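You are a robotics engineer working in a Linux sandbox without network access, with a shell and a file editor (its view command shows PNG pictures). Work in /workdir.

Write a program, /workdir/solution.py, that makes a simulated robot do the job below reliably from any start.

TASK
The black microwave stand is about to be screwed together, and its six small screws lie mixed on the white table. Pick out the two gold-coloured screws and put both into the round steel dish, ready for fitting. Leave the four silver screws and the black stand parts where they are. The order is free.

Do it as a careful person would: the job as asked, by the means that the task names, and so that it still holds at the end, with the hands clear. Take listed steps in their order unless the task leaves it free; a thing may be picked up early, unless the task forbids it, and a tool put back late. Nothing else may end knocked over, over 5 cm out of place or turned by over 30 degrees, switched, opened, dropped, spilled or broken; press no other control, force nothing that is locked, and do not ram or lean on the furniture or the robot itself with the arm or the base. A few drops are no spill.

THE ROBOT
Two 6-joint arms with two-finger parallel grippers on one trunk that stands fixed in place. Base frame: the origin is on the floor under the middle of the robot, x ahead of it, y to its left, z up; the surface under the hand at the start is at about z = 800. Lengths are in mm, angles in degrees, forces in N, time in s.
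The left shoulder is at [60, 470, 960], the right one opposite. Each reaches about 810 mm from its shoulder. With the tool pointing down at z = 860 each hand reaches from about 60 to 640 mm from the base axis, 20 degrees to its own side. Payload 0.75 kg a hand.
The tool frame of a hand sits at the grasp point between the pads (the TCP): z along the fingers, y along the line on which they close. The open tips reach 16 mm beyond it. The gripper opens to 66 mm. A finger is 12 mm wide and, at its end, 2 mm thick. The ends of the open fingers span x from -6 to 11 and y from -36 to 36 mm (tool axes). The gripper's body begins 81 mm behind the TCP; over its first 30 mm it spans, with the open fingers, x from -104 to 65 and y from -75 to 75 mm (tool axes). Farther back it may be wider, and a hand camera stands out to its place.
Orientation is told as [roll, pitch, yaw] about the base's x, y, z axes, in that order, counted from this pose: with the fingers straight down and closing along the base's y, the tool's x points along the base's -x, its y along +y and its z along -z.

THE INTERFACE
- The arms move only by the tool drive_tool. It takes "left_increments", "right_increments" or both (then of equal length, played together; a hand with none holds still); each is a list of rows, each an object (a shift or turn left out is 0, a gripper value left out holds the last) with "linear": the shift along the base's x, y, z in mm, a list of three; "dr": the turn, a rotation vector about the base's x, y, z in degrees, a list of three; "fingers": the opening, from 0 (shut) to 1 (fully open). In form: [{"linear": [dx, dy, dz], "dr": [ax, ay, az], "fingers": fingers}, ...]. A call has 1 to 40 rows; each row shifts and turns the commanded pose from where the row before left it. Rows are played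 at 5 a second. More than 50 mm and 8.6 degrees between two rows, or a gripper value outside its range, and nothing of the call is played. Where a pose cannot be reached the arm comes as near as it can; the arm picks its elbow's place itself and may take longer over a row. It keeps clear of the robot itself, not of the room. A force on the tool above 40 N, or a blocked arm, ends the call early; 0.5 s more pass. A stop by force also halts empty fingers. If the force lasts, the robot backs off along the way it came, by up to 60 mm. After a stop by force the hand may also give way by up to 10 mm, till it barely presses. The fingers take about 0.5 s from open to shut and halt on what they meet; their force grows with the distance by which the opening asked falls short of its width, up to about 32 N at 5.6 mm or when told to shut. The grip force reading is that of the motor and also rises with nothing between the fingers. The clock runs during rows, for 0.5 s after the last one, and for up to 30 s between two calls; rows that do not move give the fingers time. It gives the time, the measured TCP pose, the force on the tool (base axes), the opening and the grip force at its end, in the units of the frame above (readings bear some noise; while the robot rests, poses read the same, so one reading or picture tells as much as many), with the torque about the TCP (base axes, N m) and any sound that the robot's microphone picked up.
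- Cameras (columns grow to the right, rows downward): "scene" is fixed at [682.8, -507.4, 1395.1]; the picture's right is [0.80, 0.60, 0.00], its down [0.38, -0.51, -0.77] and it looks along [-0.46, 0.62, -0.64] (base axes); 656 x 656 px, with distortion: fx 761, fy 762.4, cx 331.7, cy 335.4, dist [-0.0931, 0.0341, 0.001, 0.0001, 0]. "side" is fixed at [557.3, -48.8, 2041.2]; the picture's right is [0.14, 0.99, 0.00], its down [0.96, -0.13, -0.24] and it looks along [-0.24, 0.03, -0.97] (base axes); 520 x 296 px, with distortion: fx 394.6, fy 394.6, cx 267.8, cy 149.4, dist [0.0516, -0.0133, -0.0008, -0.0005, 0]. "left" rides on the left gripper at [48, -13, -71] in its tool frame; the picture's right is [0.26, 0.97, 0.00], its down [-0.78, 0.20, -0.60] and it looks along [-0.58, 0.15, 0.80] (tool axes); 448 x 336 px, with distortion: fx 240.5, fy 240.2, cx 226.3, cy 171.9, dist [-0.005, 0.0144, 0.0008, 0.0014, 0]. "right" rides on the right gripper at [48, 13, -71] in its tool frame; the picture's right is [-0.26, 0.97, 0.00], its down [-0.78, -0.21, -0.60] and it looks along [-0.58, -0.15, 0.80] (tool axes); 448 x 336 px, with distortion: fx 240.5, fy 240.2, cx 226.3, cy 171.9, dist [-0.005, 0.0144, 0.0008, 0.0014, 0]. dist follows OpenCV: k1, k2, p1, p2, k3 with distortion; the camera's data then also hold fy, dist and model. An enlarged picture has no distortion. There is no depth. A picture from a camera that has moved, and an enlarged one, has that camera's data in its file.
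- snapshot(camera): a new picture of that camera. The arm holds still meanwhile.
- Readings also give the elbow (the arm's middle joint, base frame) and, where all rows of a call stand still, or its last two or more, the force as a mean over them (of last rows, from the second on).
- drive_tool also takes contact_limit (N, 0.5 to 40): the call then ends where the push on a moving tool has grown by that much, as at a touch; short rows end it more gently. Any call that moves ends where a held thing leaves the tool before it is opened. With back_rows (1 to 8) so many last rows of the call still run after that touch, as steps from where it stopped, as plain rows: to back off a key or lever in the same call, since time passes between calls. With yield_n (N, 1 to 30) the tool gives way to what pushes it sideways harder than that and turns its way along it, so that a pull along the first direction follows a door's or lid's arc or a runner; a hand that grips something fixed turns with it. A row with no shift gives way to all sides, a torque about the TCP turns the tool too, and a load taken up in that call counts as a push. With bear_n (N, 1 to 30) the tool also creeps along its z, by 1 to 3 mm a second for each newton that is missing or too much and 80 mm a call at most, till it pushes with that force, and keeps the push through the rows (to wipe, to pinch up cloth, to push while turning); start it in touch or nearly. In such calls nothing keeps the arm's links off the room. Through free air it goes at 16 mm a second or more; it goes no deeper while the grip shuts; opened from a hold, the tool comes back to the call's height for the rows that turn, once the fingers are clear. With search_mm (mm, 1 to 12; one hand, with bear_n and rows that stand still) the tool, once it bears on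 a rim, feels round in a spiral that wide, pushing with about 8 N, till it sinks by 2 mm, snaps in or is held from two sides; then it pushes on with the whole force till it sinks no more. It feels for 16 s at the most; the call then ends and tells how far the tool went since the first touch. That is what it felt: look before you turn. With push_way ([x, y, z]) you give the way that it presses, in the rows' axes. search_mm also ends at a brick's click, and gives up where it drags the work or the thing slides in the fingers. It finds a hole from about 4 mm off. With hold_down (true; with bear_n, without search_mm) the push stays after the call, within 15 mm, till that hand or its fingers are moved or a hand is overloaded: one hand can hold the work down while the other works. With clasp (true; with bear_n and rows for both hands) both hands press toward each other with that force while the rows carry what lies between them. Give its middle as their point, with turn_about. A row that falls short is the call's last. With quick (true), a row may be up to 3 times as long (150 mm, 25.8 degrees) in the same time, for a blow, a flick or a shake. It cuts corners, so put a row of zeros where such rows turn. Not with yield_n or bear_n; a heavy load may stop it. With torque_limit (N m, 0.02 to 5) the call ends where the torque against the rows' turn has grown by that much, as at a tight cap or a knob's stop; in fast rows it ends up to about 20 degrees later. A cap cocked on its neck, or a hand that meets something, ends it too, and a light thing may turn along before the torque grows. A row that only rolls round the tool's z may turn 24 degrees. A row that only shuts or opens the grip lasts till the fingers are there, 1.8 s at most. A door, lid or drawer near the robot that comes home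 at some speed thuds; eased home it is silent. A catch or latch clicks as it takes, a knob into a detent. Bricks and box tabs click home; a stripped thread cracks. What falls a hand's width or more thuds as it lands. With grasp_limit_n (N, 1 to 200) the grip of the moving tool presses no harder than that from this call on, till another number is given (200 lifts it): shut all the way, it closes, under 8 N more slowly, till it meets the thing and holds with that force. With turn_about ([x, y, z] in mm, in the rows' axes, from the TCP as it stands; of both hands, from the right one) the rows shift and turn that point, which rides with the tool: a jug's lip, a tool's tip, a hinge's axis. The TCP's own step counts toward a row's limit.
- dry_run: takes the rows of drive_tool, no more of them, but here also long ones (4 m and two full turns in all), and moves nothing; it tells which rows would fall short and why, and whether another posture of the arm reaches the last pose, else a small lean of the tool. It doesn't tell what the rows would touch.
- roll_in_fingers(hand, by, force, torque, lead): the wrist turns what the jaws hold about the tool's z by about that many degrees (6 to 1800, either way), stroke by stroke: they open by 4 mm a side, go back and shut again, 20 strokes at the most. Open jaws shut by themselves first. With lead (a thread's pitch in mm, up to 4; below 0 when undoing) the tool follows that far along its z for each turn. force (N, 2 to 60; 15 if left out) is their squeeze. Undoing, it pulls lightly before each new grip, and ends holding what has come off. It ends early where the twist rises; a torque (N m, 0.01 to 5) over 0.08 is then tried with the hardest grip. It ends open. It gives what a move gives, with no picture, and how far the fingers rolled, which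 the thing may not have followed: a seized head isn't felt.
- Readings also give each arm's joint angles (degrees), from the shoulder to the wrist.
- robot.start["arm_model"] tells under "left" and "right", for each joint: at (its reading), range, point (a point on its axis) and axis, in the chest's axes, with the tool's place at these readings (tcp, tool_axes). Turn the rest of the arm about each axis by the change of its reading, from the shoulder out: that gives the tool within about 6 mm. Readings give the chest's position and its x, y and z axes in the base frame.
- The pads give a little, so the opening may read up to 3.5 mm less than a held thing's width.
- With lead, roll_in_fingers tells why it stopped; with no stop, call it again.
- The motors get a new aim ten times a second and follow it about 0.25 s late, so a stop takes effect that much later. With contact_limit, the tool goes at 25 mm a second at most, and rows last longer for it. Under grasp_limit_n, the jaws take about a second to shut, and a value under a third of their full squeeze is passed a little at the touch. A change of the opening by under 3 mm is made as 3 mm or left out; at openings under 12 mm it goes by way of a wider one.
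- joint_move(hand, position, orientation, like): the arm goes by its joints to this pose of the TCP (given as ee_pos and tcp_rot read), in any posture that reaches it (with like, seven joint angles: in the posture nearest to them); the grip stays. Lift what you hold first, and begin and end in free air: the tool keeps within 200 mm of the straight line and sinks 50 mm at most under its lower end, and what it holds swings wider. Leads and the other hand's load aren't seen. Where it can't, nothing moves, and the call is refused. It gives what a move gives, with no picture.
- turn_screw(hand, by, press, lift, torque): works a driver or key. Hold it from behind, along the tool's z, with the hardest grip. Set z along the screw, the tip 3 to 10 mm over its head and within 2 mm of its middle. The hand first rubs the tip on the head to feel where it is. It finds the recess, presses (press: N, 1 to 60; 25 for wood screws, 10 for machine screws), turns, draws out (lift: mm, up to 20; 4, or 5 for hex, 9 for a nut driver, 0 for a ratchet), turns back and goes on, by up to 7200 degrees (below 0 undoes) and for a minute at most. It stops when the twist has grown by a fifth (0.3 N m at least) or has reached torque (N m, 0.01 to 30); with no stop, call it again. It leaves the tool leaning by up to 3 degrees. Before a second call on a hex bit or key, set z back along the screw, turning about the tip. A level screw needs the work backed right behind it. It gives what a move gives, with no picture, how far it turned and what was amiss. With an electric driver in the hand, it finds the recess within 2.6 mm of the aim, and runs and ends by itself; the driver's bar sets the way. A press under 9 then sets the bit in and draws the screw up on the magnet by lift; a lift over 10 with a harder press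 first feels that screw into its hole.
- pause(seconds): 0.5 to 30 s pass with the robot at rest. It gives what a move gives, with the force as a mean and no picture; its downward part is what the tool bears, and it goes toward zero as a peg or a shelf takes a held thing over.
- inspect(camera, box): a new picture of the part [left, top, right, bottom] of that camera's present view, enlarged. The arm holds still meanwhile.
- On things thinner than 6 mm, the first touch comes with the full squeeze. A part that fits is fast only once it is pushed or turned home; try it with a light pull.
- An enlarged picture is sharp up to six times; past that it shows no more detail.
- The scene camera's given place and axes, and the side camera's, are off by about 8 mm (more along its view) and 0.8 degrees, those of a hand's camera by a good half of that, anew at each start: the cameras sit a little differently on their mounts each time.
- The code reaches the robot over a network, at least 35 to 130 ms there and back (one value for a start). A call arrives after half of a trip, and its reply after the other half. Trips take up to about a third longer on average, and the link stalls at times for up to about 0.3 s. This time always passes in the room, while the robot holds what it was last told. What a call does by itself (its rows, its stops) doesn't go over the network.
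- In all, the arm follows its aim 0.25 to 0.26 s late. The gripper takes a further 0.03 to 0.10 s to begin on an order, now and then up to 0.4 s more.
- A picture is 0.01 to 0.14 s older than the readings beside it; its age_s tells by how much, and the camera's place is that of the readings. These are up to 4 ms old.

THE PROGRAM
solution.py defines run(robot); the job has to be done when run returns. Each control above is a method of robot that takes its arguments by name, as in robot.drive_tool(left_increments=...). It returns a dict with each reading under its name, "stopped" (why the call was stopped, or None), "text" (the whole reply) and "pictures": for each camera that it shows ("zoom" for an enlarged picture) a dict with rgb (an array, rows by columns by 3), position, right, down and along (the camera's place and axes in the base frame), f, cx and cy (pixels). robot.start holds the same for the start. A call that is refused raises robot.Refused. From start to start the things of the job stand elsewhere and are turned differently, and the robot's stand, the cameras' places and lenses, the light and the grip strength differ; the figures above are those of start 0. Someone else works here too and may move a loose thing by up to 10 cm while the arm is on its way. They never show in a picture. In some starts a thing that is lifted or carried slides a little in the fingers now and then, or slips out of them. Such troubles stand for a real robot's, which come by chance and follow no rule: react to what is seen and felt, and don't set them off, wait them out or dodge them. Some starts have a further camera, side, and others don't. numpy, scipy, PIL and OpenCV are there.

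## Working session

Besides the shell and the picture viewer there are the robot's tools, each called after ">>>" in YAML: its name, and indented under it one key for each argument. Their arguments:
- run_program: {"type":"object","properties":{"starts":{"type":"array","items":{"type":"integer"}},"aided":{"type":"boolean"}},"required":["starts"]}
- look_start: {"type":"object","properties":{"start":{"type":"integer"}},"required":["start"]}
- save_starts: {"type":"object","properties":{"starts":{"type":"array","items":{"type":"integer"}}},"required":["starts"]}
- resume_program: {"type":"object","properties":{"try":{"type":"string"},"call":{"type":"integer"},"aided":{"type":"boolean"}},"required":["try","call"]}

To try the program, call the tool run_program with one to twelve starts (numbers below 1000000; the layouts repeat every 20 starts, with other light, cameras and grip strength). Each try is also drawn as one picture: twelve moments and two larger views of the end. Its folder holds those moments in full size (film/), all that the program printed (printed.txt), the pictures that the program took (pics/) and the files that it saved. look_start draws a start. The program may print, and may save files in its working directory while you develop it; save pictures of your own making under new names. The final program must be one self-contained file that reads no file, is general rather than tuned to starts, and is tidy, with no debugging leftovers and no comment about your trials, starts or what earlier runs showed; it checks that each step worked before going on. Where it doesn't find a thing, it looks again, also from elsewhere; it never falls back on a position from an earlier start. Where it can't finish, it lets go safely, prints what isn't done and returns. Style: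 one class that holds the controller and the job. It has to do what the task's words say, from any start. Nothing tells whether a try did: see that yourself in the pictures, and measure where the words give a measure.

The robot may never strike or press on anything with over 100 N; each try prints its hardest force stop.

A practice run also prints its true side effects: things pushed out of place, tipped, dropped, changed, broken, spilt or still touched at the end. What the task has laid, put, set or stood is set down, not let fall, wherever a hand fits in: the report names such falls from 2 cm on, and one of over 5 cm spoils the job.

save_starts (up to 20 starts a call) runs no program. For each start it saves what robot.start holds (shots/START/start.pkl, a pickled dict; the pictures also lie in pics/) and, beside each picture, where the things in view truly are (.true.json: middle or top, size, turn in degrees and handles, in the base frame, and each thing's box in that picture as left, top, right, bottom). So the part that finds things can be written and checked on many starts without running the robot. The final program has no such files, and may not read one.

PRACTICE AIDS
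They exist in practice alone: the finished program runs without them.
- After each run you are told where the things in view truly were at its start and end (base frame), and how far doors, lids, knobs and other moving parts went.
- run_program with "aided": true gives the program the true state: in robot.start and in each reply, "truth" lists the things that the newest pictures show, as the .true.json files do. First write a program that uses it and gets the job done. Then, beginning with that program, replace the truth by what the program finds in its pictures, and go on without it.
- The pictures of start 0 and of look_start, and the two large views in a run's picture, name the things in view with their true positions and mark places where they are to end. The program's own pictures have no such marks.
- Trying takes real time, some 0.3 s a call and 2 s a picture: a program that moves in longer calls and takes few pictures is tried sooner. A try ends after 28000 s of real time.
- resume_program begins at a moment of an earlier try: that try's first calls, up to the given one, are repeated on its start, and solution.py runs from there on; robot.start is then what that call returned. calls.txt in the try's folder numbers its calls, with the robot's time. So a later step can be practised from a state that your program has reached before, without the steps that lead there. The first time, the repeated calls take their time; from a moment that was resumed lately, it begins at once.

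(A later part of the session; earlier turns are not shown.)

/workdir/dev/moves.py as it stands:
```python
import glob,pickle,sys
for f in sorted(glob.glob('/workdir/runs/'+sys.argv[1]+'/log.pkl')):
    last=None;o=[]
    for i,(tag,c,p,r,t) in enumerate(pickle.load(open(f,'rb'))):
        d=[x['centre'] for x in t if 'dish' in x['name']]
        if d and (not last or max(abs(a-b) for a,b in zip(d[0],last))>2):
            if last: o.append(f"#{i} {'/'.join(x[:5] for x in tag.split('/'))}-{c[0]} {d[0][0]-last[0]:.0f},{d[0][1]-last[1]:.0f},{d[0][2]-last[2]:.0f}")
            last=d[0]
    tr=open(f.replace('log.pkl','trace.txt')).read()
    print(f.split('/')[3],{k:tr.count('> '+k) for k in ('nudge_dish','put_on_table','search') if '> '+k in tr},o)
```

```bash
cd /workdir; cat -n dev/src.py | sed -n 1,480p
```

```text
     1	"""Puts the two gold screws into the steel dish and leaves everything else alone.
     2	
     3	Lengths are in mm and angles in degrees, in the base frame. A hand's "turn" is its
     4	rotation from the fingers-down pose; "hand axes" are the base axes carried along by it.
     5	"""
     6	import itertools
     7	from types import SimpleNamespace
     8	
     9	import cv2
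    10	import numpy as np
    11	from scipy.spatial.transform import Rotation
    12	
    13	# The job.
    14	GOLD_SCREWS = 2
    15	TABLE_Z = 800.0
    16	WORK_MIDDLE, WORK_HALF = (480.0, 0.0), (260.0, 480.0)
    17	SCREW_LENGTH, SCREW_AXIS_HEIGHT = 36.0, 5.0
    18	GRIP_OFFSET = 4.0               # from a screw's middle toward its point, clear of the washer
    19	GOLD_YELLOW = 0.065             # brass is yellower than this, relative to the table
    20	RIM_RADIUS, RIM_HEIGHT = 74.5, 42.0
    21	FLOOR_RADIUS, FLOOR_HEIGHT = 63.5, 14.0
    22	PARTS_HEIGHT = 25.0             # the parts of the stand lie lower than this
    23	
    24	# The robot.
    25	SIDE = {"left": 1.0, "right": -1.0}
    26	FULL_OPENING = 66.0
    27	TIPS = np.array([-2.0, 0.0, -16.0])         # middle of the fingertips from the TCP, hand axes
    28	TIP_CORNER = np.array([-7.0, 0.0, -16.0])   # between the tip corners that the hand camera sees
    29	TIP_BEVEL = 1.2                             # these corners stand so much wider than the opening
    30	WRIST_LENGTH = 216.0                        # from the fingertips back to the wrist
    31	EASY_REACH, FULL_REACH = 570.0, 597.0       # from the shoulder to the wrist
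    32	TOUCH_FORCE = 8.5                           # N; more than the friction of a freely sinking arm
    33	UP = np.array([0.0, 0.0, 1.0])
    34	# Points on the wedge-shaped fingers and on the gripper's body, from the tips, in hand axes.
    35	FINGER_POINTS = [(x * (6.0 + 0.43 * z), y * (14.0 + 0.45 * z), z)
    36	                 for x in (-1, 0, 1) for y in (-1, 1) for z in range(0, 81, 4)]
    37	BODY_POINTS = list(itertools.product((-65.0, 20.0, 104.0), (-75.0, 0.0, 75.0), (95.0,)))
    38	
    39	# How the job is done.
    40	ROUNDS = 10
    41	LOOK_HEIGHT = 115.0
    42	APPROACH_HEIGHTS = (105.0, 58.0, 20.0)
    43	CARRY_HEIGHT = RIM_HEIGHT + 20.0
    44	EMPTY_GRIP, SHANK_GRIP = 2.0, 7.5           # a held shank reads between these openings
    45	FAST, MODERATE, SLOW = 160.0, 80.0, 45.0    # mm/s
    46	
    47	
    48	class ScrewSorter:
    49	    """Finds the screws and the dish in pictures, steers the hands by sight and touch."""
    50	
    51	    def __init__(self, robot):
    52	        self.robot = robot
    53	        self.readings = start = robot.start
    54	        self.fixed_cameras = [name for name in start["pictures"] if name not in SIDE]
    55	        self.shoulder = {hand: np.add(start["chest position"], start["arm_model"][hand]["point"][1])
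    56	                         for hand in SIDE}
    57	        self.aim = {hand: (self.tips(hand), self.turn(hand)) for hand in SIDE}
    58	        self.jolted = set()
    59	        self.camera_shift = {hand: np.zeros(3) for hand in SIDE}
    60	        self.camera_quality = dict.fromkeys(SIDE, 0.88)
    61	        self.table = dict.fromkeys(start["pictures"], TABLE_Z)
    62	        self.dish = None
    63	        self.dish_nudged = False
    64	        self.contents = []
    65	        self.misses = []
    66	
    67	    # ------------------------------------------------------------------ the job
    68	
    69	    def run(self):
    70	        trouble = "no further gold screw could be found and brought there"
    71	        try:
    72	            self.sort()
    73	        except (self.robot.Refused, RuntimeError) as error:
    74	            trouble = str(error)
    75	        for hand in SIDE:
    76	            try:
    77	                if self.holding(hand):
    78	                    self.put_on_table(hand, self.tips(hand)[:2])
    79	                self.park(hand)
    80	            except (self.robot.Refused, RuntimeError) as error:
    81	                print(f"The {hand} hand could not be cleared: {error}")
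    82	        if len(self.contents) < GOLD_SCREWS:
    83	            print(f"Not done: {len(self.contents)} of {GOLD_SCREWS} gold screws "
    84	                  f"were seen in the dish; {trouble}.")
    85	
    86	    def sort(self):
    87	        views = [self.develop(name, picture) for name, picture in self.robot.start["pictures"].items()]
    88	        vain_searches = 0
    89	        for _ in range(ROUNDS):
    90	            screw = self.survey(views)
    91	            if len(self.contents) >= GOLD_SCREWS and (screw is None or self.doubt(screw) > 0.0):
    92	                return
    93	            screw = screw or self.search()
    94	            vain_searches += screw is None
    95	            if self.dish is None:
    96	                raise RuntimeError("the dish was not found")
    97	            hand = self.choose_hand(screw)
    98	            self.park(self.other(hand))
    99	            self.look_into_dish(hand)
   100	            if screw and self.pick(hand, screw):
   101	                self.deliver(hand)
   102	            if vain_searches == 2:
   103	                return
   104	            self.park(hand)
   105	            views = [self.look(name) for name in self.fixed_cameras + list(SIDE)]
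   106	
   107	    def survey(self, views):
   108	        """Updates the dish's place and returns the likeliest gold screw outside it."""
   109	        rims = [self.find_dish(view) for view in views]
   110	        seen = [rim for rim in rims if rim]
   111	        if seen:
   112	            self.dish = max(seen, key=lambda rim: rim.score).middle
   113	        if self.dish is None:
   114	            return None
   115	        loose = [screw for view, rim in zip(views, rims) for screw in self.find_screws(view)
   116	                 if not self.seen_in_dish(view, screw, rim.middle if rim else self.dish)
   117	                 and self.choose_hand(screw)]
   118	        return max(loose, key=lambda screw: screw.strength - self.doubt(screw), default=None)
   119	
   120	    def doubt(self, screw):
   121	        """Grows where a sighting may be of a screw in the dish, or where a grasp has failed."""
   122	        nearness = RIM_RADIUS + 20.0 - np.linalg.norm(screw.middle - self.dish)
   123	        return max(nearness, 0.0) / 50.0 + self.misses_at(screw)
   124	
   125	    def search(self):
   126	        """Sweeps the table with the hand cameras, from close by and from several sides."""
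   127	        for hand, side in SIDE.items():
   128	            self.park(self.other(hand))
   129	            for x, y in ((400, 270), (380, 100), (400, -30), (560, 60), (560, 270)):
   130	                point = np.array([x, side * y, self.table[hand]])
   131	                turn = self.lean_toward(hand, point, 0.0, 190.0)
   132	                if turn is None:
   133	                    continue
   134	                self.travel(hand, self.above(point, turn, 190.0), turn, FULL_OPENING)
   135	                screw = self.survey([self.look(hand)])
   136	                if screw:
   137	                    return screw
   138	        return None
   139	
   140	    def choose_hand(self, screw):
   141	        """The hand that reaches both the screw and the dish more easily, or None."""
   142	        if screw is None:
   143	            return "left" if self.dish[1] > 0 else "right"
   144	        costs = {}
   145	        for hand in SIDE:
   146	            posture, spot = self.grasp_posture(hand, screw), self.dish_spot(hand)
   147	            if posture:
   148	                lean_at_dish = np.degrees(spot.turn.magnitude()) if spot else 60.0
   149	                costs[hand] = posture.cost + (lean_at_dish / 20.0) ** 2
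   150	        return min(costs, key=costs.get, default=None)
   151	
   152	    def look_into_dish(self, hand):
   153	        """Measures the dish's place and notes where gold screws lie in it."""
   154	        for _ in range(3):
   155	            point = np.append(self.dish, self.table[hand] + FLOOR_HEIGHT)
   156	            turn = self.lean_toward(hand, point, 0.0, LOOK_HEIGHT)
   157	            if turn is None:
   158	                return
   159	            self.travel(hand, self.above(point, turn, LOOK_HEIGHT), turn, FULL_OPENING)
   160	            view = self.look(hand)
   161	            rim = self.find_dish(view)
   162	            if rim is None:
   163	                self.survey([self.look(name) for name in self.fixed_cameras])
   164	                continue
   165	            self.dish = rim.middle
   166	            if np.linalg.norm(rim.middle - point[:2]) < 30.0:
   167	                self.contents = [blob.middle - rim.middle
   168	                                 for blob in self.find_gold(view, FLOOR_HEIGHT)
   169	                                 if np.linalg.norm(blob.middle - rim.middle) < FLOOR_RADIUS + 3.0
   170	                                 and blob.strength > 0.14 and blob.length > 22.0
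   171	                                 for _ in range(1 if blob.area < 450.0 else 2)]
   172	                return
   173	
   174	    def pick(self, hand, screw):
   175	        """Takes the screw by its shank and lifts it; tells whether it is in the hand."""
   176	        tries = self.misses_at(screw)
   177	        self.misses.append(screw.middle)
   178	        opening = 18.0 if tries % 2 else 24.0
   179	        if not self.straddle(hand, screw, opening):
   180	            return False
   181	        tips, turn = self.aim[hand]
   182	        # A rolled hand stands on one fingertip and has to sink while the fingers close.
   183	        sink = abs(turn.apply([0.0, opening / 2, 0.0])[2])
   184	        self.move(hand, tips + (2.0 - 1.3 * sink) * UP, opening=13.0, rest=1)
   185	        self.move(hand, tips + (2.0 - 1.6 * sink) * UP, opening=0.0, rest=3)
   186	        if self.holding(hand) and (self.opening(hand) < SHANK_GRIP or tries >= 2):
   187	            self.rise(hand)
   188	            if self.holding(hand) and self.gold_in_fingers(hand):
   189	                self.misses.pop()
   190	                return True
   191	            if self.holding(hand):
   192	                self.set_down(hand, np.append(tips[:2], self.table[hand]), turn)
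   193	        self.release(hand)
   194	        return False
   195	
   196	    def straddle(self, hand, screw, opening):
   197	        """Comes down in stages, aiming anew at each, until the tips stand beside the shank."""
   198	        stage, lag = 0, np.zeros(3)
   199	        for _ in range(14):
   200	            posture = self.grasp_posture(hand, screw)
   201	            if posture is None:
   202	                return False
   203	            if stage == 1 and posture.room < 3.0 and self.nudge_dish(hand, screw):
   204	                stage = 0
   205	                continue
   206	            point = np.append(self.grip_point(screw), self.table[hand])
   207	            down = stage == len(APPROACH_HEIGHTS)
   208	            if down:
   209	                if not self.feel_table(hand, point - lag, opening):
   210	                    return False
   211	            else:
   212	                goal = self.above(point, posture.turn, APPROACH_HEIGHTS[stage])
   213	                if stage == 0:
   214	                    self.travel(hand, goal, posture.turn, opening)
   215	                else:
   216	                    self.move(hand, goal - lag, posture.turn, SLOW, rest=2)
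   217	                    lag = np.clip(self.tips(hand) - self.aim[hand][0], -5.0, 5.0) * [1, 1, 0]
   218	            view = self.look(hand)
   219	            self.calibrate_camera(hand, view)
   220	            rim = self.find_dish(view) if stage == 0 else None
   221	            if rim and np.linalg.norm(rim.middle - self.dish) > 30.0:
   222	                self.dish = rim.middle
   223	            seen = [found for found in self.find_screws(view)
   224	                    if not self.seen_in_dish(view, found, self.dish)]
   225	            if not seen:
   226	                if stage == 0:
   227	                    return False
   228	                stage = 0
   229	                continue
   230	            screw = min(seen, key=lambda found: np.linalg.norm(found.middle - point[:2]))
   231	            skew = abs(screw.axis @ self.turn(hand).apply([0.0, 1.0, 0.0])[:2])
   232	            if down:
   233	                error = self.tips(hand)[:2] - self.grip_point(screw)
   234	                along = error @ screw.axis
   235	                across = np.linalg.norm(error - along * screw.axis)
   236	                if -7.0 < along < 5.0 and across < opening / 2 - 3.0 and skew < 0.35:
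   237	                    return True
   238	                self.rise(hand)
   239	                stage = 1
   240	                continue
   241	            shift = np.linalg.norm(self.grip_point(screw) - point[:2])
   242	            if shift > 50.0 and self.choose_hand(screw) != hand:
   243	                return False
   244	            if shift > 25.0:
   245	                stage = 0
   246	            elif shift < (20.0, 12.0, 6.0)[stage] and skew < 0.2:
   247	                stage += 1
   248	        return False
   249	
   250	    def nudge_dish(self, hand, screw):
   251	        """Slides the dish, once only and by about 3 cm, away from a screw that lies against it."""
   252	        away = (self.dish - screw.middle) / np.linalg.norm(self.dish - screw.middle)
   253	        begin, end = (np.append(self.dish + reach * away, self.table[hand] + RIM_HEIGHT - 14.0)
   254	                      for reach in (40.0, 101.0))
   255	        turns = [self.lean_toward(hand, point, 0.0) for point in (begin, end)]
   256	        if self.dish_nudged or any(turn is None for turn in turns):
   257	            return False
   258	        self.dish_nudged = True
   259	        self.travel(hand, begin + 50.0 * UP, max(turns, key=Rotation.magnitude), 0.0)
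   260	        if self.move(hand, begin, speed=SLOW) and self.move(hand, end, speed=SLOW):
   261	            self.move(hand, end + np.append(-15.0 * away, 30.0))
   262	        self.look_into_dish(hand)
   263	        return True
   264	
   265	    def feel_table(self, hand, point, opening):
   266	        """Stands the open tips on the table and notes its height; false if they meet a thing."""
   267	        turn = self.aim[hand][1]
   268	        self.move(hand, self.above(point, turn, 4.0), speed=SLOW)
   269	        touched = self.feel_down(hand, point[2] - 15.0)
   270	        slope = np.abs(self.turn(hand).as_matrix()[2])
   271	        height = self.tips(hand)[2] - 5.0 * slope[0] - opening / 2 * slope[1]
   272	        if not touched or height > TABLE_Z + 9.0:
   273	            return False
   274	        self.table[hand] = height
   275	        return True
   276	
   277	    def deliver(self, hand):
   278	        """Carries the held screw over the dish, sets it down there and looks at the result."""
   279	        for _ in range(6):
   280	            spot = self.dish_spot(hand)
   281	            if spot is None:
   282	                # Out of this hand's reach: leave the screw where the other one can take it.
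   283	                self.put_on_table(hand, (400.0, 0.0))
   284	                return
   285	            if not self.carry(hand, spot.point[:2], spot.turn):
   286	                return
   287	            expected = self.dish
   288	            rim = self.find_dish(self.look(hand))
   289	            if rim is None:
   290	                self.move(hand, self.above(spot.point, spot.turn, LOOK_HEIGHT), rest=2)
   291	                rim = self.find_dish(self.look(hand))
   292	            if rim is None:
   293	                self.survey([self.look(name) for name in self.fixed_cameras + [self.other(hand)]])
   294	                continue
   295	            self.dish = rim.middle
   296	            spot = self.dish_spot(hand)
   297	            if spot is None or np.linalg.norm(self.dish - expected) > 15.0:
   298	                continue
   299	            if self.set_down(hand, spot.point, spot.turn) or not self.holding(hand):
   300	                self.release(hand)
   301	                self.look_into_dish(hand)
   302	                return
   303	        self.put_on_table(hand, self.tips(hand)[:2])
   304	
   305	    def put_on_table(self, hand, near):
   306	        """Lays the held screw on the clear patch of table that is nearest to a point."""
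   307	        self.rise(hand)
   308	        views = [self.look(name) for name in self.fixed_cameras + list(SIDE)]
   309	        clear = np.vstack([self.find_clear_table(view) for view in views])
   310	        for place in clear[np.argsort(np.linalg.norm(clear - near, axis=1))]:
   311	            point = np.append(place, self.table[hand])
   312	            turn = self.lean_toward(hand, point, 0.0)
   313	            if turn is not None:
   314	                if self.carry(hand, place, turn):
   315	                    self.set_down(hand, point, turn)
   316	                break
   317	        else:
   318	            self.feel_down(hand, self.table[hand] - 5.0)
   319	        self.release(hand)
   320	
   321	    def set_down(self, hand, point, turn):
   322	        """Lowers the held screw until it rests; tells whether it rests at the point's height."""
   323	        self.move(hand, point + 12.0 * UP, turn, SLOW)
   324	        touched = self.feel_down(hand, point[2] - 8.0)
   325	        return touched and self.tips(hand)[2] < point[2] + 20.0
   326	
   327	    def release(self, hand):
   328	        """Takes the weight off the tips, opens them a little and draws them away."""
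   329	        self.move(hand, self.aim[hand][0] + 6.0 * UP)
   330	        self.move(hand, self.aim[hand][0], opening=20.0, rest=2)
   331	        self.rise(hand)
   332	
   333	    def misses_at(self, screw):
   334	        return int(sum(np.linalg.norm(miss - screw.middle) < 40.0 for miss in self.misses))
   335	
   336	    # ----------------------------------------------------------------- planning
   337	
   338	    @staticmethod
   339	    def other(hand):
   340	        return "left" if hand == "right" else "right"
   341	
   342	    @staticmethod
   343	    def grip_point(screw):
   344	        return screw.middle - GRIP_OFFSET * screw.axis
   345	
   346	    @staticmethod
   347	    def above(point, turn, height):
   348	        """The place so much higher than the point from which the fingers point at it."""
   349	        back = turn.apply(UP)
   350	        return point + back * height / back[..., 2:]
   351	
   352	    def stretch(self, hand, tips, turn):
   353	        return np.linalg.norm(tips + turn.apply(WRIST_LENGTH * UP) - self.shoulder[hand], axis=-1)
   354	
   355	    def lean_toward(self, hand, point, yaw, height=0.0):
   356	        """The most upright turn that reaches that height above the point, or None."""
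   357	        axis = np.cross(point - self.shoulder[hand], UP)
   358	        axis /= np.linalg.norm(axis)
   359	        for lean in range(0, 37, 2):
   360	            turn = (Rotation.from_rotvec(lean * axis, degrees=True)
   361	                    * Rotation.from_euler("z", yaw, degrees=True))
   362	            limit = np.interp(lean, (10, 36), (EASY_REACH, FULL_REACH))
   363	            if self.stretch(hand, self.above(point, turn, height), turn) < limit:
   364	                return turn
   365	        return None
   366	
   367	    def grasp_posture(self, hand, screw):
   368	        """The turn across the screw that best trades lean, reach and room beside the dish."""
   369	        yaw = (np.degrees(np.arctan2(screw.axis[1], screw.axis[0])) + 90.0 + 35.0 * SIDE[hand]) % 180.0
   370	        yaw -= 90.0 + 35.0 * SIDE[hand]
   371	        angles = np.array(list(itertools.product([yaw], range(-36, 37, 3), range(-24, 25, 3))))
   372	        turns = Rotation.from_euler("ZYX", angles, degrees=True)
   373	        point = np.append(self.grip_point(screw), self.table[hand])
   374	        stretch = np.maximum(self.stretch(hand, point, turns),
   375	                             self.stretch(hand, self.above(point, turns, APPROACH_HEIGHTS[0]), turns))
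   376	        outline = np.einsum("nij,kj->nki", turns.as_matrix(), FINGER_POINTS + BODY_POINTS)
   377	        heights = outline[..., 2]
   378	        wall = np.interp(heights, (0.0, RIM_HEIGHT), (FLOOR_RADIUS, RIM_RADIUS))
   379	        beside = np.linalg.norm(outline[..., :2] + point[:2] - self.dish, axis=-1) - wall
   380	        room = np.maximum(beside, heights - RIM_HEIGHT).min(axis=1)
   381	        cost = ((angles[:, 1] / 25.0) ** 2 + (angles[:, 2] / 12.0) ** 2
   382	                + (np.maximum(stretch - EASY_REACH, 0.0) / 20.0) ** 2
   383	                + (np.maximum(8.0 - room, 0.0) / 4.0) ** 2)
   384	        cost[(stretch > FULL_REACH) | (heights[:, len(FINGER_POINTS):].min(axis=1) < PARTS_HEIGHT)] = np.inf
   385	        best = int(np.argmin(cost))
   386	        if np.isinf(cost[best]):
   387	            return None
   388	        return SimpleNamespace(turn=turns[best], cost=cost[best], room=room[best])
   389	
   390	    def dish_spot(self, hand):
   391	        """A place on the dish's floor within reach and apart from what lies there, or None."""
   392	        def merit(offset):
   393	            gap = min([np.linalg.norm(offset - taken) for taken in self.contents] + [42.0])
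   394	            return gap - 0.2 * np.linalg.norm(self.dish + offset - self.shoulder[hand][:2])
   395	
   396	        angles = np.radians(np.arange(0, 360, 15))
   397	        for offset in sorted(20.0 * np.c_[np.cos(angles), np.sin(angles)], key=merit, reverse=True):
   398	            point = np.append(self.dish + offset, self.table[hand] + FLOOR_HEIGHT)
   399	            turn = self.lean_toward(hand, point, 0.0)
   400	            if turn is not None:
   401	                return SimpleNamespace(point=point, turn=turn)
   402	        return None
   403	
   404	    # ------------------------------------------------------------------- moving
   405	
   406	    def turn(self, hand):
   407	        return Rotation.from_euler("xyz", self.readings[f"{hand}_tcp_rot"], degrees=True)
   408	
   409	    def tips(self, hand):
   410	        return self.readings[f"{hand}_ee_pos"] + self.turn(hand).apply(TIPS)
   411	
   412	    def opening(self, hand):
   413	        return self.readings[f"{hand}_grip_width"]
   414	
   415	    def holding(self, hand):
   416	        return EMPTY_GRIP < self.opening(hand) < 15.0 and self.readings[f"{hand}_gripper_force"] > 5.0
   417	
   418	    def move(self, hand, tips, turn=None, speed=MODERATE, opening=None, rest=0):
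   419	        """Commands the fingertips along a straight line; tells whether the move ran to its end."""
   420	        old_tips, old_turn = self.aim[hand]
   421	        turn = old_turn if turn is None else turn
   422	        shift = tips - turn.apply(TIPS) - old_tips + old_turn.apply(TIPS)
   423	        spin = (turn * old_turn.inv()).as_rotvec(degrees=True)
   424	        count = int(np.clip(max(np.linalg.norm(shift) * 5.0 / speed, np.linalg.norm(spin) / 7.0), 0, 35)) + 1
   425	        rows = [{"linear": (shift / count).tolist(), "dr": (spin / count).tolist()} for _ in range(count)]
   426	        if opening is not None:
   427	            rows[0]["fingers"] = opening / FULL_OPENING
   428	        self.readings = self.robot.drive_tool(**{f"{hand}_increments": rows + [{}] * rest})
   429	        if not self.readings["stopped"]:
   430	            self.aim[hand] = (tips, turn)
   431	            return True
   432	        # After a stop the command lies near the line, as far along as the hand got.
   433	        self.jolted.add(hand)
   434	        way = tips - old_tips
   435	        part = np.clip((self.tips(hand) - old_tips) @ way / max(way @ way, 1e-6), -20.0, 1.0)
   436	        self.aim[hand] = (old_tips + part * way,
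   437	                          Rotation.from_rotvec(max(part, 0.0) * spin, degrees=True) * old_turn)
   438	        return False
   439	
   440	    def feel_down(self, hand, lowest):
   441	        """Lowers the hand in small steps until it bears on something; false if it meets nothing."""
   442	        stalls = 0
   443	        while stalls < 5:
   444	            before = self.tips(hand)[2]
   445	            if before < lowest:
   446	                return False
   447	            if not self.move(hand, self.aim[hand][0] - 3.0 * UP):
   448	                break
   449	            stalls = stalls + 1 if before - self.tips(hand)[2] < 1.2 else 0
   450	            if stalls and self.readings[f"{hand}_contact_force"][2] > TOUCH_FORCE:
   451	                break
   452	        return True
   453	
   454	    def rise(self, hand):
   455	        """Draws the hand back along its fingers until the tips are higher than the dish."""
   456	        for _ in range(4):
   457	            missing = self.table[hand] + CARRY_HEIGHT - self.tips(hand)[2]
   458	            if missing < 8.0:
   459	                return
   460	            tips, turn = self.aim[hand]
   461	            # The joints' slack is taken up straight upward, or a leaning hand would drag its tips.
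   462	            taut = tips + max(self.tips(hand)[2] + 18.0 - tips[2], 0.0) * UP
   463	            if self.move(hand, taut):
   464	                self.move(hand, self.above(taut, turn, missing - 2.0), rest=1)
   465	        raise RuntimeError(f"the {hand} hand does not come up")
   466	
   467	    def travel(self, hand, tips, turn, opening):
   468	        """Brings the empty hand to a place in free air."""
   469	        for _ in range(3):
   470	            self.rise(hand)
   471	            if self.move(hand, tips, turn, FAST, opening, rest=3):
   472	                return
   473	        raise RuntimeError(f"the {hand} arm is blocked")
   474	
   475	    def carry(self, hand, place, turn):
   476	        """Takes the held screw across at a steady height; tells whether it is still held."""
   477	        self.rise(hand)
   478	        if self.holding(hand):
   479	            self.move(hand, np.append(place, self.table[hand] + CARRY_HEIGHT + 4.0), turn, rest=2)
   480	        return self.holding(hand)
```

```bash
cd /workdir; cat -n dev/src.py | sed -n 480,700p
```

```text
   480	        return self.holding(hand)
   481	
   482	    def park(self, hand):
   483	        place = np.array([350.0, 270.0 * SIDE[hand], TABLE_Z + 215.0])
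   484	        if np.linalg.norm(self.aim[hand][0] - place) > 5.0:
   485	            self.travel(hand, place, Rotation.identity(), FULL_OPENING)
   486	        if hand in self.jolted:
   487	            # Up here the hand rests close to its command, so the readings tell where that lies.
   488	            self.jolted.discard(hand)
   489	            self.aim[hand] = (self.tips(hand) + 2.0 * UP, self.turn(hand))
   490	
   491	    # ------------------------------------------------------------------- seeing
   492	
   493	    def look(self, camera):
   494	        return self.develop(camera, self.robot.snapshot(camera=camera)["pictures"][camera])
   495	
   496	    def develop(self, camera, picture):
   497	        """Makes a view: the camera's geometry, and its colours relative to the white table."""
   498	        view = SimpleNamespace(
   499	            camera=camera, table=self.table[camera], position=np.array(picture["position"], float),
   500	            axes=np.array([picture["right"], picture["down"], picture["along"]], float),
   501	            lens=np.array([[picture["f"], 0.0, picture["cx"]],
   502	                           [0.0, picture.get("fy", picture["f"]), picture["cy"]], [0.0, 0.0, 1.0]]),
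   503	            distortion=np.array(picture.get("dist", np.zeros(5)), float))
   504	        if camera in SIDE:
   505	            view.position += self.turn(camera).apply(self.camera_shift[camera])
   506	        rgb = cv2.GaussianBlur(np.asarray(picture["rgb"], np.float32), (0, 0), 0.7) + 0.5
   507	        colours, inside = self.sample(view, rgb, self.grid(WORK_MIDDLE, (180.0, 450.0), 5.0, view.table))
   508	        colours = colours[inside] if inside.sum() > 50 else rgb[::4, ::4].reshape(-1, 3)
   509	        bright = colours[colours.mean(axis=1) > 0.6 * np.percentile(colours.mean(axis=1), 90)]
   510	        unclipped = bright[bright.max(axis=1) < 250.0]
   511	        white = unclipped if len(unclipped) > 30 else bright
   512	        rgb /= np.median(white / white.mean(axis=1, keepdims=True), axis=0) * np.median(bright.mean(axis=1))
   513	        warm = rgb[..., :2].mean(axis=2)
   514	        view.rgb, view.grey = rgb, rgb.mean(axis=2)
   515	        view.yellow = (warm - rgb[..., 2]) / (warm + rgb[..., 2] + 0.25)
   516	        view.hidden = self.finger_mask(view) if camera in SIDE else np.zeros_like(view.grey)
   517	        return view
   518	
   519	    def finger_mask(self, view):
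   520	        """Marks the part of a hand camera's picture that the fingers may cover."""
   521	        to_hand = self.turn(view.camera).inv()
   522	        camera = to_hand.apply(view.position - self.readings[f"{view.camera}_ee_pos"])
   523	        v, u = np.indices(view.grey.shape)
   524	        rays = np.dstack([u, v, np.ones_like(u)]) @ np.linalg.inv(view.lens).T @ to_hand.apply(view.axes)
   525	        crossing = camera + rays * (TIP_CORNER[2] - camera[2]) / np.minimum(rays[..., 2:], -1e-3)
   526	        outward = np.abs(crossing[..., 1]) - self.opening(view.camera) / 2
   527	        behind = crossing[..., 0] > TIP_CORNER[0] - 4.0 + 0.15 * outward
   528	        return (behind & (outward > -12.0) & (view.grey < 0.5)).astype(np.float32)
   529	
   530	    @staticmethod
   531	    def grid(middle, half, step, z):
   532	        x, y = np.meshgrid(np.arange(-half[0], half[0], step) + middle[0],
   533	                           np.arange(-half[1], half[1], step) + middle[1], indexing="ij")
   534	        return np.stack([x, y, np.full_like(x, z)], axis=-1)
   535	
   536	    @staticmethod
   537	    def sample(view, image, points):
   538	        """The image's values at a grid of points in space, and which of them are in the picture."""
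   539	        local = (points - view.position) @ view.axes.T
   540	        depth = np.maximum(local[..., 2], 1e-3)
   541	        x, y = local[..., 0] / depth, local[..., 1] / depth
   542	        r2 = np.minimum(x * x + y * y, 2.5)
   543	        k1, k2, p1, p2, k3 = view.distortion
   544	        bulge = 1 + r2 * (k1 + r2 * (k2 + r2 * k3))
   545	        u = view.lens[0, 0] * (x * bulge + 2 * p1 * x * y + p2 * (r2 + 2 * x * x)) + view.lens[0, 2]
   546	        v = view.lens[1, 1] * (y * bulge + p1 * (r2 + 2 * y * y) + 2 * p2 * x * y) + view.lens[1, 2]
   547	        inside = (r2 < 2.5) & (u >= 0) & (u <= image.shape[1] - 1) & (v >= 0) & (v <= image.shape[0] - 1)
   548	        u, v = (np.where(inside, value, -9.0).astype(np.float32) for value in (u, v))
   549	        return cv2.remap(image, u, v, cv2.INTER_LINEAR), inside
   550	
   551	    @staticmethod
   552	    def ground(view, pixels, z):
   553	        """Where the rays through these pixels meet the level plane at z."""
   554	        flat = cv2.undistortPoints(np.array(pixels, float).reshape(-1, 1, 2), view.lens, view.distortion)
   555	        rays = np.c_[flat.reshape(-1, 2), np.ones(len(flat))] @ view.axes
   556	        return (view.position + rays * (z - view.position[2]) / np.minimum(rays[:, 2:], -1e-3))[:, :2]
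   557	
   558	    def find_gold(self, view, height):
   559	        """Measures the brass-coloured blobs as if they lay that high above the table."""
   560	        z = view.table + height + SCREW_AXIS_HEIGHT
   561	        count, labels, stats, centroids = cv2.connectedComponentsWithStats((view.yellow > GOLD_YELLOW).astype(np.uint8))
   562	        blobs = []
   563	        for label in range(1, count):
   564	            if not 5 <= stats[label, cv2.CC_STAT_AREA] <= 8000:
   565	                continue
   566	            place = self.ground(view, centroids[label], z)[0]
   567	            if np.any(np.abs(place - WORK_MIDDLE) > WORK_HALF):
   568	                continue
   569	            mask = labels == label
   570	            strength = np.percentile(view.yellow[mask], 90)
   571	            red, green, blue = view.rgb[mask].mean(axis=0)
   572	            if strength < 0.09 or green < 0.18 or not 0.25 < (red - green) / (red - blue) < 0.5:
   573	                continue
   574	            points = self.grid(place, (45.0, 45.0), 0.5, z)
   575	            points = points[self.sample(view, view.yellow * mask, points)[0] > 0.45 * strength][:, :2]
   576	            if len(points) < 100:
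   577	                continue
   578	            mean = points.mean(axis=0)
   579	            axes = np.linalg.svd(points - mean, full_matrices=False)[2]
   580	            along, across = axes @ (points - mean).T
   581	            # Seen at a slant, a screw's thickness adds to its length, most of all at the far end.
   582	            ends = np.array([along.min(), along.max()])
   583	            smear = SCREW_AXIS_HEIGHT * np.abs(ends + (mean - view.position[:2]) @ axes[0]) / (view.position[2] - z)
   584	            smear[np.argmax(smear)] += np.clip(np.ptp(ends) - smear.sum() - SCREW_LENGTH, 0.0, 2 * smear.max())
   585	            centre = np.mean(ends + smear * [1.0, -1.0])
   586	            headward = 1.0 if across[along > centre].std() > across[along <= centre].std() else -1.0
   587	            blobs.append(SimpleNamespace(
   588	                middle=mean + centre * axes[0], axis=headward * axes[0], length=np.ptp(along),
   589	                smear=smear.sum(), width=np.ptp(across), area=0.25 * len(points), strength=strength))
   590	        return blobs
   591	
   592	    def find_screws(self, view):
   593	        """The gold screws on the table; each one's axis points toward its head."""
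   594	        return [blob for blob in self.find_gold(view, 0.0)
   595	                if 22.0 < blob.length < 50.0 + blob.smear and 4.0 < blob.width < 24.0]
   596	
   597	    @staticmethod
   598	    def seen_in_dish(view, screw, dish):
   599	        """Whether the screw lies well within the dish's outline, or is seen through its mouth."""
   600	        part = (RIM_HEIGHT - SCREW_AXIS_HEIGHT) / (view.position[2] - view.table - SCREW_AXIS_HEIGHT)
   601	        crossing = screw.middle + part * (view.position[:2] - screw.middle)
   602	        through_mouth = np.linalg.norm(crossing - dish) < RIM_RADIUS - 2.0
   603	        return np.linalg.norm(screw.middle - dish) < (RIM_RADIUS if through_mouth else FLOOR_RADIUS - 5.0)
   604	
   605	    def find_dish(self, view):
   606	        """The place where the circles of the dish's rim and floor both fit, or None."""
   607	        rim, points = self.match_circle(view, RIM_RADIUS, RIM_HEIGHT)
   608	        floor, _ = self.match_circle(view, FLOOR_RADIUS, FLOOR_HEIGHT)
   609	        score = (2 * rim + cv2.dilate(floor, np.ones((5, 5), np.uint8))) / 3
   610	        best = np.unravel_index(np.argmax(score), score.shape)
   611	        rival = score[np.linalg.norm(points - points[best], axis=-1) > 15.0].max()
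   612	        middle = points[best][:2]
   613	        # Less evidence is needed to confirm the dish where it was than to find it elsewhere.
   614	        confirmed = self.dish is not None and np.linalg.norm(middle - self.dish) < 25.0
   615	        if score[best] < (max(0.22, rival + 0.03) if confirmed else max(0.3, rival + 0.07)):
   616	            return None
   617	        return SimpleNamespace(middle=middle, score=score[best])
   618	
   619	    def match_circle(self, view, radius, height, step=1.5):
   620	        """For each place, how well the visible part of a level circle around it follows edges."""
   621	        points = self.grid(WORK_MIDDLE, WORK_HALF, step, view.table + height)
   622	        grey, inside = self.sample(view, view.grey, points)
   623	        grey = cv2.GaussianBlur(np.log(grey + 0.1), (0, 0), 0.6)
   624	        visible = inside & (self.sample(view, view.hidden, points)[0] < 0.5)
   625	        visible = cv2.erode(visible.astype(np.float32), np.ones((7, 7), np.uint8))
   626	        gx, gy = (cv2.Scharr(grey, cv2.CV_32F, *order) * visible / 32 for order in ((0, 1), (1, 0)))
   627	        cos2, sin2, energy = (cv2.GaussianBlur(term, (0, 0), 1.0)
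   628	                              for term in (gx * gx - gy * gy, 2 * gx * gy, gx * gx + gy * gy))
   629	        size = np.hypot(cos2, sin2) + 1e-9
   630	        clarity, cos2, sin2 = size / (energy + 0.02 ** 2), cos2 / size, sin2 / size
   631	        # One layer of votes for each of five sizes, and a last one that counts what is visible.
   632	        radii = radius / step * np.array([0.96, 0.98, 1.0, 1.02, 1.04, 1.0])
   633	        pad, (rows, columns) = int(radii.max()) + 2, grey.shape
   634	        votes = np.zeros((len(radii), rows + 2 * pad, columns + 2 * pad), np.float32)
   635	        angles = np.radians(np.arange(0, 180, 6, dtype=np.float32))
   636	        for angle in angles:
   637	            edges = clarity * np.exp(12 * (cos2 * np.cos(2 * angle) + sin2 * np.sin(2 * angle) - 1))
   638	            for layer, reach, ballot in zip(votes, radii, [edges] * 5 + [visible]):
   639	                for sign in (1, -1):
   640	                    i, j = (pad + round(sign * reach * part) for part in (np.cos(angle), np.sin(angle)))
   641	                    layer[i:i + rows, j:j + columns] += ballot
   642	        shares = votes[:, pad:-pad, pad:-pad] / (2 * len(angles))
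   643	        return shares[:-1].max(axis=0) / np.sqrt(np.maximum(shares[-1], 0.25)), points
   644	
   645	    def find_clear_table(self, view):
   646	        """Places with only plain, bright table around them, well away from the dish."""
   647	        points = self.grid(WORK_MIDDLE, WORK_HALF, 2.0, view.table)
   648	        grey, _ = self.sample(view, view.grey, points)
   649	        yellow, _ = self.sample(view, view.yellow, points)
   650	        dents = cv2.morphologyEx(grey, cv2.MORPH_BLACKHAT, np.ones((11, 11), np.uint8))
   651	        plain = (grey > 0.7) & (dents < 0.15) & (yellow < 0.025)
   652	        plain &= np.linalg.norm(points[..., :2] - self.dish, axis=-1) > RIM_RADIUS + 10.0
   653	        clear = cv2.distanceTransform(plain.astype(np.uint8), cv2.DIST_L2, 3) * 2.0 > 45.0
   654	        return points[::4, ::4][clear[::4, ::4]][:, :2]
   655	
   656	    def tip_plane(self, hand, view, image):
   657	        """The image in the plane of the fingertips, with each point's place in hand axes."""
   658	        local = self.grid(TIP_CORNER, (26.0, 56.0), 0.25, TIP_CORNER[2])
   659	        points = local @ self.turn(hand).as_matrix().T + self.readings[f"{hand}_ee_pos"]
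   660	        return self.sample(view, image, points)[0], local
   661	
   662	    def calibrate_camera(self, hand, view):
   663	        """Corrects the hand camera's place so that it sees the fingertips where they are."""
   664	        backdrop = np.where(view.yellow > GOLD_YELLOW, 0.8, np.minimum(view.grey, 0.8))
   665	        grey, local = self.tip_plane(hand, view, backdrop.astype(np.float32))
   666	        bright = cv2.blur(grey, (29, 29))[14:-14, 14:-14] > 0.45
   667	        local = local[14:-14, 14:-14]
   668	        x, y = np.mgrid[-14:15, -14:15]
   669	        corners, quality = [], 1.0
   670	        for side in (-1.0, 1.0):
   671	            bearing = np.degrees(np.arctan2(side * y, x))
   672	            wedge = cv2.GaussianBlur(((bearing < 0.0) | (bearing > 66.0)).astype(np.float32), (0, 0), 2.0)
   673	            fit = cv2.matchTemplate(grey, wedge, cv2.TM_CCOEFF_NORMED)
   674	            fit *= bright & (np.abs(side * local[..., 1] - self.opening(hand) / 2) < 16.0)
   675	            corners.append(local[np.unravel_index(np.argmax(fit), fit.shape)])
   676	            quality = min(quality, fit.max())
   677	        gap = corners[1] - corners[0]
   678	        scale = (self.opening(hand) + TIP_BEVEL) / max(gap[1], 1.0)
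   679	        if quality > self.camera_quality[hand] and abs(gap[0]) < 1.5 and 0.78 < scale < 1.25:
   680	            camera = self.turn(hand).inv().apply(view.position - self.readings[f"{hand}_ee_pos"])
   681	            correction = TIP_CORNER + scale * (camera - np.mean(corners, axis=0)) - camera
   682	            self.camera_quality[hand] = quality
   683	            self.camera_shift[hand] += correction
   684	            view.position += self.turn(hand).apply(correction)
   685	
   686	    def gold_in_fingers(self, hand):
   687	        view = self.look(hand)
   688	        yellow, local = self.tip_plane(hand, view, view.yellow)
   689	        return np.mean(yellow[np.abs(local[..., 1]) < 8.0] > 0.12) > 0.04
   690	
   691	
   692	def run(robot):
   693	    ScrewSorter(robot).run()
```

```bash
cd /workdir; python3 dev/moves.py '013*'; cat dev/tr.py | head -60; cat dev/plan.py; cat dev/stage.py; cat runs/013_start35/printed.txt; ls runs/013_start35 runs/013_start35/film
```

```text
013_start1 {} []
013_start31 {} []
013_start35 {'nudge_dish': 1, 'search': 2} ['#32 pick/strad/nudge/look_-l -27,-33,0']
013_start39 {} ['#30 deliv/look_-l -1,3,0']
import sys,re
run=sys.argv[1]; lo,hi=(int(x) for x in sys.argv[2].split('-')); on=lo==0; prev=None
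L=open(f'/workdir/runs/{run}/trace.txt').read().split('\n')
for i,l in enumerate(L):
    m=re.match(r'\s*PIC (\d+)',l)
    if m:
        n=int(m[1]); on=lo<=n<=hi
        if n>hi: break
        l=l[:l.index('PIC')]+' '.join(l.split()[:3])+' '+' '.join(re.findall(r'dish\[.*?\]',l)+re.findall(r'crew\[.*?\]',l)[:int(sys.argv[3]) if len(sys.argv)>3 else 1])
    if not on or re.match(r'\s*(cal|> (straddle|pick|park|release|survey))',l): continue
    if 'mv ' in l and 'mv ' in L[i-1] and 'mv ' in L[i+1] and len(L[i+1])-len(L[i+1].lstrip())==len(l)-len(l.lstrip()) and 'w=0' not in l: continue
    l=re.sub(r'\.\d+(?=[,\] ])',lambda m:m[0] if 0 else '',l) if 'mv ' in l else re.sub(r' (area|width|length)=(\d+)\.\d+',r' \1=\2',l)
    print(l.replace(', ',',').replace('middle=','').replace('  ',' ')[:190])
_PLAN={11:[(_move_screw,'right',(565,-45),5),(_wrong_dish,(-40,-80))],1:[(_move_screw,'left',(568,110),-20)],15:[(_move_screw,'left',(515,290),50),(_drop,'carry',0.7)],19:[(_move_screw,'right',(570,-170),-40)]}

# ---------------- staged situations for testing the recovery paths (not part of the final program)
_DISH=[(374,-73),(432,-15),(372,-11),(439,19),(403,-44),(398,-21),(424,-76),(369,-59),(385,-31),(415,-85),(410,40),(429,33),(433,-18),(378,15),(361,6),(364,46),(418,64),(422,-62),(405,-4),(426,-41)]
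def _fresh(job, rec):
    new=type(job)(rec); new.aim=job.aim; new.readings=job.readings; new.jolted=job.jolted; rec.w('======== staged'); return new
def _views(job): return [job.develop(n,p) for n,p in job.robot.start['pictures'].items()]
def _move_screw(job, rec, hand, to, yaw):
    if job.dish is None: job.survey(_views(job))
    sc=max((s for v in _views(job)[:1] for s in job.find_screws(v)), key=lambda s: s.middle[1]*SIDE[hand])
    job.park(job.other(hand)); assert job.pick(hand, sc)
    p=np.append(to, job.table[hand]); t=job.lean_toward(hand,p,yaw)
    job.move(hand, job.aim[hand][0]+20*UP); job.carry(hand,p[:2],t); job.set_down(hand,p,t); job.release(hand); job.park(hand)
def _move_dish(job, rec, hand, by):
    job.survey(_views(job)); job.park(job.other(hand)); job.look_into_dish(hand)
    by=np.array(by,float); u=by/np.linalg.norm(by); a=np.append(job.dish+30*u,826.); b=np.append(job.dish+56*u+by,826.)
    ts=[job.lean_toward(hand,p,0.) for p in (a,b)]; t=max(ts,key=lambda r:r.magnitude())
    job.travel(hand,a+70*UP,t,0.); job.move(hand,a,rest=1); job.move(hand,b,speed=30,rest=1); job.move(hand,b-np.append(25*u,0)); job.park(hand)
def _drop(job, rec, phase, part, times=1):
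    left={h:times for h in SIDE}; real=rec.drive_tool
    def drive(**k):
        (name,rows),=k.items(); h=name.split('_')[0]; n=sum(1 for r in rows if r)
        if rec.stack[-1:]==[phase] and left[h] and rec.job.holding(h) and n>=3:
            left[h]-=1; m=max(1,round(n*part)); rows=[dict(r) for r in rows[:m]]; rows[-1]['fingers']=0.2
            r=dict(real(**{name:rows+[{},{'fingers':0.0},{},{}]})); r['stopped']='staged slip'; rec.last=r; return r
        return real(**k)
    rec.drive_tool=drive
def _wrong_dish(job, rec, by):
    done=set(); real=type(job).deliver
    def deliver(self,hand):
        if hand not in done: done.add(hand); self.dish=self.dish+np.array(by)*[1,SIDE[hand]]
        return real(self,hand)
    type(job).deliver=deliver
def _no_side(job, rec):
    rec.start=dict(rec.start,pictures={k:v for k,v in rec.start['pictures'].items() if k!='side'})
def _setup(job, rec):
    d=[t['centre'][:2] for t in rec.start['truth'] if 'dish' in t['name']][0]
    k=int(np.argmin(np.linalg.norm(np.array(_DISH)-d,axis=1))); steps=_PLAN.get(k,[]); print([(f.__name__,*a) for f,*a in steps])
    for f,*a in steps: f(job,rec,*a)
    rec.job=_fresh(job,rec); return rec.job
[('_move_screw', 'left', (515, 290), 50), ('_drop', 'carry', 0.7)]
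Not done: 1 of 2 gold screws were seen in the dish; no further gold screw could be found and brought there.
in dish 1 misses 0 pics 71 stops []
runs/013_start35:
calls.txt
film
film.png
log.pkl
pics
printed.txt
solution.py
trace.txt

runs/013_start35/film:
00_0s.png
01_19s.png
02_38s.png
03_57s.png
04_69s.png
05_87s.png
06_104s.png
07_126s.png
08_150s.png
09_175s.png
10_202s.png
11_239s.png
```

```bash
cd /workdir; python3 dev/tr.py 013_start35 8-45 2 | cut -c1-170 | grep -v '^\s*mv ' | head -120
```

```text
  PIC 8 right dish[364,46,821] crew[440,-100,805] crew[521,283,805]
  find_gold right [{[438.7,-96.1] axis=[0.99,-0.11] length=39 smear=3.85 width=11 area=243 strength=0.27},{[718.4,-403.2] axis=[0.18,0.98] length=9 smear=17.47 width=6 ar
  PIC 9 right dish[364,46,821] crew[440,-100,805] crew[521,283,805]
  find_gold right [{[440.7,-97.8] axis=[0.99,-0.11] length=41 smear=5.36 width=12 area=285 strength=0.26}]
  > feel_table [right,[438.4,-97.2,800.0],24.00]
  < feel_table True
  PIC 10 right dish[364,46,821] crew[440,-100,805] crew[521,283,805]
  find_gold right [{[440.6,-98.5] axis=[0.99,-0.13] length=42 smear=6.42 width=13 area=304 strength=0.25}]
 < straddle True
 > gold_in_fingers [right]
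  PIC 11 right dish[364,46,821] crew[438,-103,863] crew[521,283,805]
 < gold_in_fingers True
< pick True
> deliver [right]
 > carry [right,[355.5,33.7],R[5.0,-3.0,-0.0]]
 < carry False
PIC 12 scene dish[364,46,821] crew[377,-28,805] crew[521,283,805]
PIC 13 side dish[364,46,821] crew[377,-28,805] crew[521,283,805]
PIC 14 left dish[364,46,821] crew[377,-28,805] crew[521,283,805]
PIC 15 right dish[364,46,821] crew[377,-28,805] crew[521,283,805]
 find_dish scene {[377.5,66.0] score=0.64}
 find_dish side {[370.0,49.5] score=0.51}
 find_dish left {[355.0,30.0] score=0.35}
 find_dish right None
 find_gold scene [{[532.3,309.8] axis=[-0.3,-0.96] length=28 smear=2.01 width=12 area=236 strength=0.24}]
 find_gold side [{[522.9,282.9] axis=[-0.4,-0.92] length=30 smear=3.71 width=11 area=175 strength=0.12},{[393.8,-25.5] axis=[1.0,-0.02] length=12 smear=0.68 width=7 area=
 find_gold left [{[508.0,264.8] axis=[-0.29,-0.96] length=32 smear=2.19 width=13 area=226 strength=0.16}]
 find_gold right []
< survey {[532.3,309.8] axis=[-0.3,-0.96] length=28 smear=2.01 width=12 area=236 strength=0.24}
> look_into_dish [left]
 PIC 16 left dish[364,46,821] crew[377,-28,805] crew[521,283,805]
 find_dish left {[358.0,40.5] score=0.64}
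 PIC 17 left dish[364,46,821] crew[377,-28,805] crew[521,283,805]
 find_dish left {[358.0,42.0] score=0.58}
 find_gold left []
< look_into_dish []
  PIC 18 left dish[364,46,821] crew[377,-28,805] crew[521,283,805]
  find_dish left None
  find_gold left [{[512.9,275.4] axis=[-0.38,-0.92] length=40 smear=4.75 width=11 area=254 strength=0.22}]
  PIC 19 left dish[364,46,821] crew[377,-28,805] crew[521,283,805]
  find_dish left None
  find_gold left [{[513.9,278.2] axis=[-0.39,-0.92] length=37 smear=2.72 width=8 area=192 strength=0.27}]
  PIC 20 left dish[364,46,821] crew[377,-28,805] crew[521,283,805]
  find_gold left [{[514.6,279.0] axis=[-0.38,-0.92] length=39 smear=3.46 width=10 area=224 strength=0.27}]
  PIC 21 left dish[364,46,821] crew[377,-28,805] crew[521,283,805]
  find_gold left [{[515.6,280.0] axis=[-0.36,-0.93] length=41 smear=5.99 width=12 area=291 strength=0.26}]
  > feel_table [left,[520.3,282.9,800.0],24.00]
  < feel_table True
  PIC 22 left dish[364,46,821] crew[377,-28,805] crew[521,283,805]
  find_gold left [{[516.3,281.1] axis=[-0.35,-0.94] length=44 smear=8.88 width=13 area=357 strength=0.23}]
 < straddle True
 > gold_in_fingers [left]
  PIC 23 left dish[364,46,821] crew[377,-28,805] crew[514,287,865]
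 < gold_in_fingers True
< pick True
> deliver [left]
 > carry [left,[348.0,59.3],R[0.0,0.0,0.0]]
 < carry False
PIC 24 scene dish[364,46,821] crew[377,-28,805] crew[388,128,805]
PIC 25 side dish[364,46,821] crew[377,-28,805] crew[388,128,805]
PIC 26 left dish[364,46,821] crew[377,-28,805] crew[388,128,805]
PIC 27 right dish[364,46,821] crew[377,-28,805] crew[388,128,805]
 find_dish scene {[379.0,67.5] score=0.64}
 find_dish side {[370.0,48.0] score=0.46}
 find_dish left {[355.0,31.5] score=0.35}
 find_dish right None
 find_gold scene [{[401.0,151.1] axis=[0.87,-0.49] length=42 smear=7.55 width=11 area=272 strength=0.21}]
 find_gold side [{[392.2,129.6] axis=[0.89,-0.45] length=31 smear=0.17 width=9 area=197 strength=0.11},{[393.8,-25.5] axis=[1.0,-0.03] length=12 smear=0.68 width=7 area=6
 find_gold left [{[376.6,110.1] axis=[0.83,-0.56] length=38 smear=4.77 width=10 area=242 strength=0.24}]
 find_gold right []
< survey {[401.0,151.1] axis=[0.87,-0.49] length=42 smear=7.55 width=11 area=272 strength=0.21}
> look_into_dish [left]
 PIC 28 left dish[364,46,821] crew[377,-28,805] crew[388,128,805]
 find_dish left {[356.5,40.5] score=0.61}
 PIC 29 left dish[364,46,821] crew[377,-28,805] crew[388,128,805]
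 find_dish left {[355.0,42.0] score=0.58}
 find_gold left []
< look_into_dish []
  PIC 30 left dish[364,46,821] crew[377,-28,805] crew[388,128,805]
  find_dish left None
  find_gold left [{[382.9,125.2] axis=[0.85,-0.52] length=37 smear=3.04 width=10 area=229 strength=0.25}]
  PIC 31 left dish[364,46,821] crew[377,-28,805] crew[388,128,805]
  find_dish left {[365.5,36.0] score=0.35}
  find_gold left [{[394.7,119.3] axis=[0.82,-0.58] length=45 smear=9.56 width=13 area=355 strength=0.20}]
  > nudge_dish [left,{[394.7,119.3] axis=[0.82,-0.58] length=45 smear=9.56 width=13 area=355 strength=0.20}]
   > look_into_dish [left]
    PIC 32 left dish[337,13,821] crew[377,-33,805] crew[388,128,805]
    find_dish left {[331.0,12.0] score=0.59}
    PIC 33 left dish[337,13,821] crew[377,-33,805] crew[388,128,805]
    find_dish left {[331.0,12.0] score=0.60}
    find_gold left [{[369.7,118.7] axis=[-0.89,0.46] length=23 smear=1.42 width=5 area=121 strength=0.19}]
   < look_into_dish []
  < nudge_dish True
  PIC 34 left dish[337,13,821] crew[377,-33,805] crew[388,128,805]
  find_dish left None
  find_gold left [{[383.0,126.5] axis=[0.86,-0.51] length=37 smear=2.45 width=9 area=215 strength=0.25}]
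  PIC 35 left dish[337,13,821] crew[377,-33,805] crew[388,128,805]
  find_gold left [{[385.6,127.3] axis=[0.86,-0.5] length=39 smear=4.46 width=11 area=250 strength=0.23}]
  PIC 36 left dish[337,13,821] crew[377,-33,805] crew[388,128,805]
  find_gold left [{[387.6,128.2] axis=[0.86,-0.5] length=40 smear=5.12 width=12 area=263 strength=0.24}]
  > feel_table [left,[388.8,128.8,801.2],24.00]
  < feel_table True
  PIC 37 left dish[337,13,821] crew[377,-33,805] crew[388,128,805]
  find_gold left [{[389.5,128.6] axis=[0.87,-0.5] length=42 smear=6.97 width=13 area=295 strength=0.24}]
 < straddle True
 > gold_in_fingers [left]
  PIC 38 left dish[337,13,821] crew[377,-33,805] crew[385,132,868]
 < gold_in_fingers True
< pick True
> deliver [left]
 > carry [left,[321.0,29.3],R[0.0,0.0,0.0]]
 < carry True
 PIC 39 left dish[337,13,821] crew[377,-33,805] crew[321,32,872]
 find_dish left {[335.5,15.0] score=0.40}
 > set_down [left,[325.5,32.3,815.8],R[0.0,0.0,0.0]]
 < set_down True
 > look_into_dish [left]
  PIC 40 left dish[337,13,821] crew[377,-33,805] crew[326,32,819]
  find_dish left {[328.0,13.5] score=0.61}
  find_gold left [{[318.7,32.8] axis=[1.0,-0.03] length=37 smear=1.79 width=11 area=246 strength=0.23}]
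```

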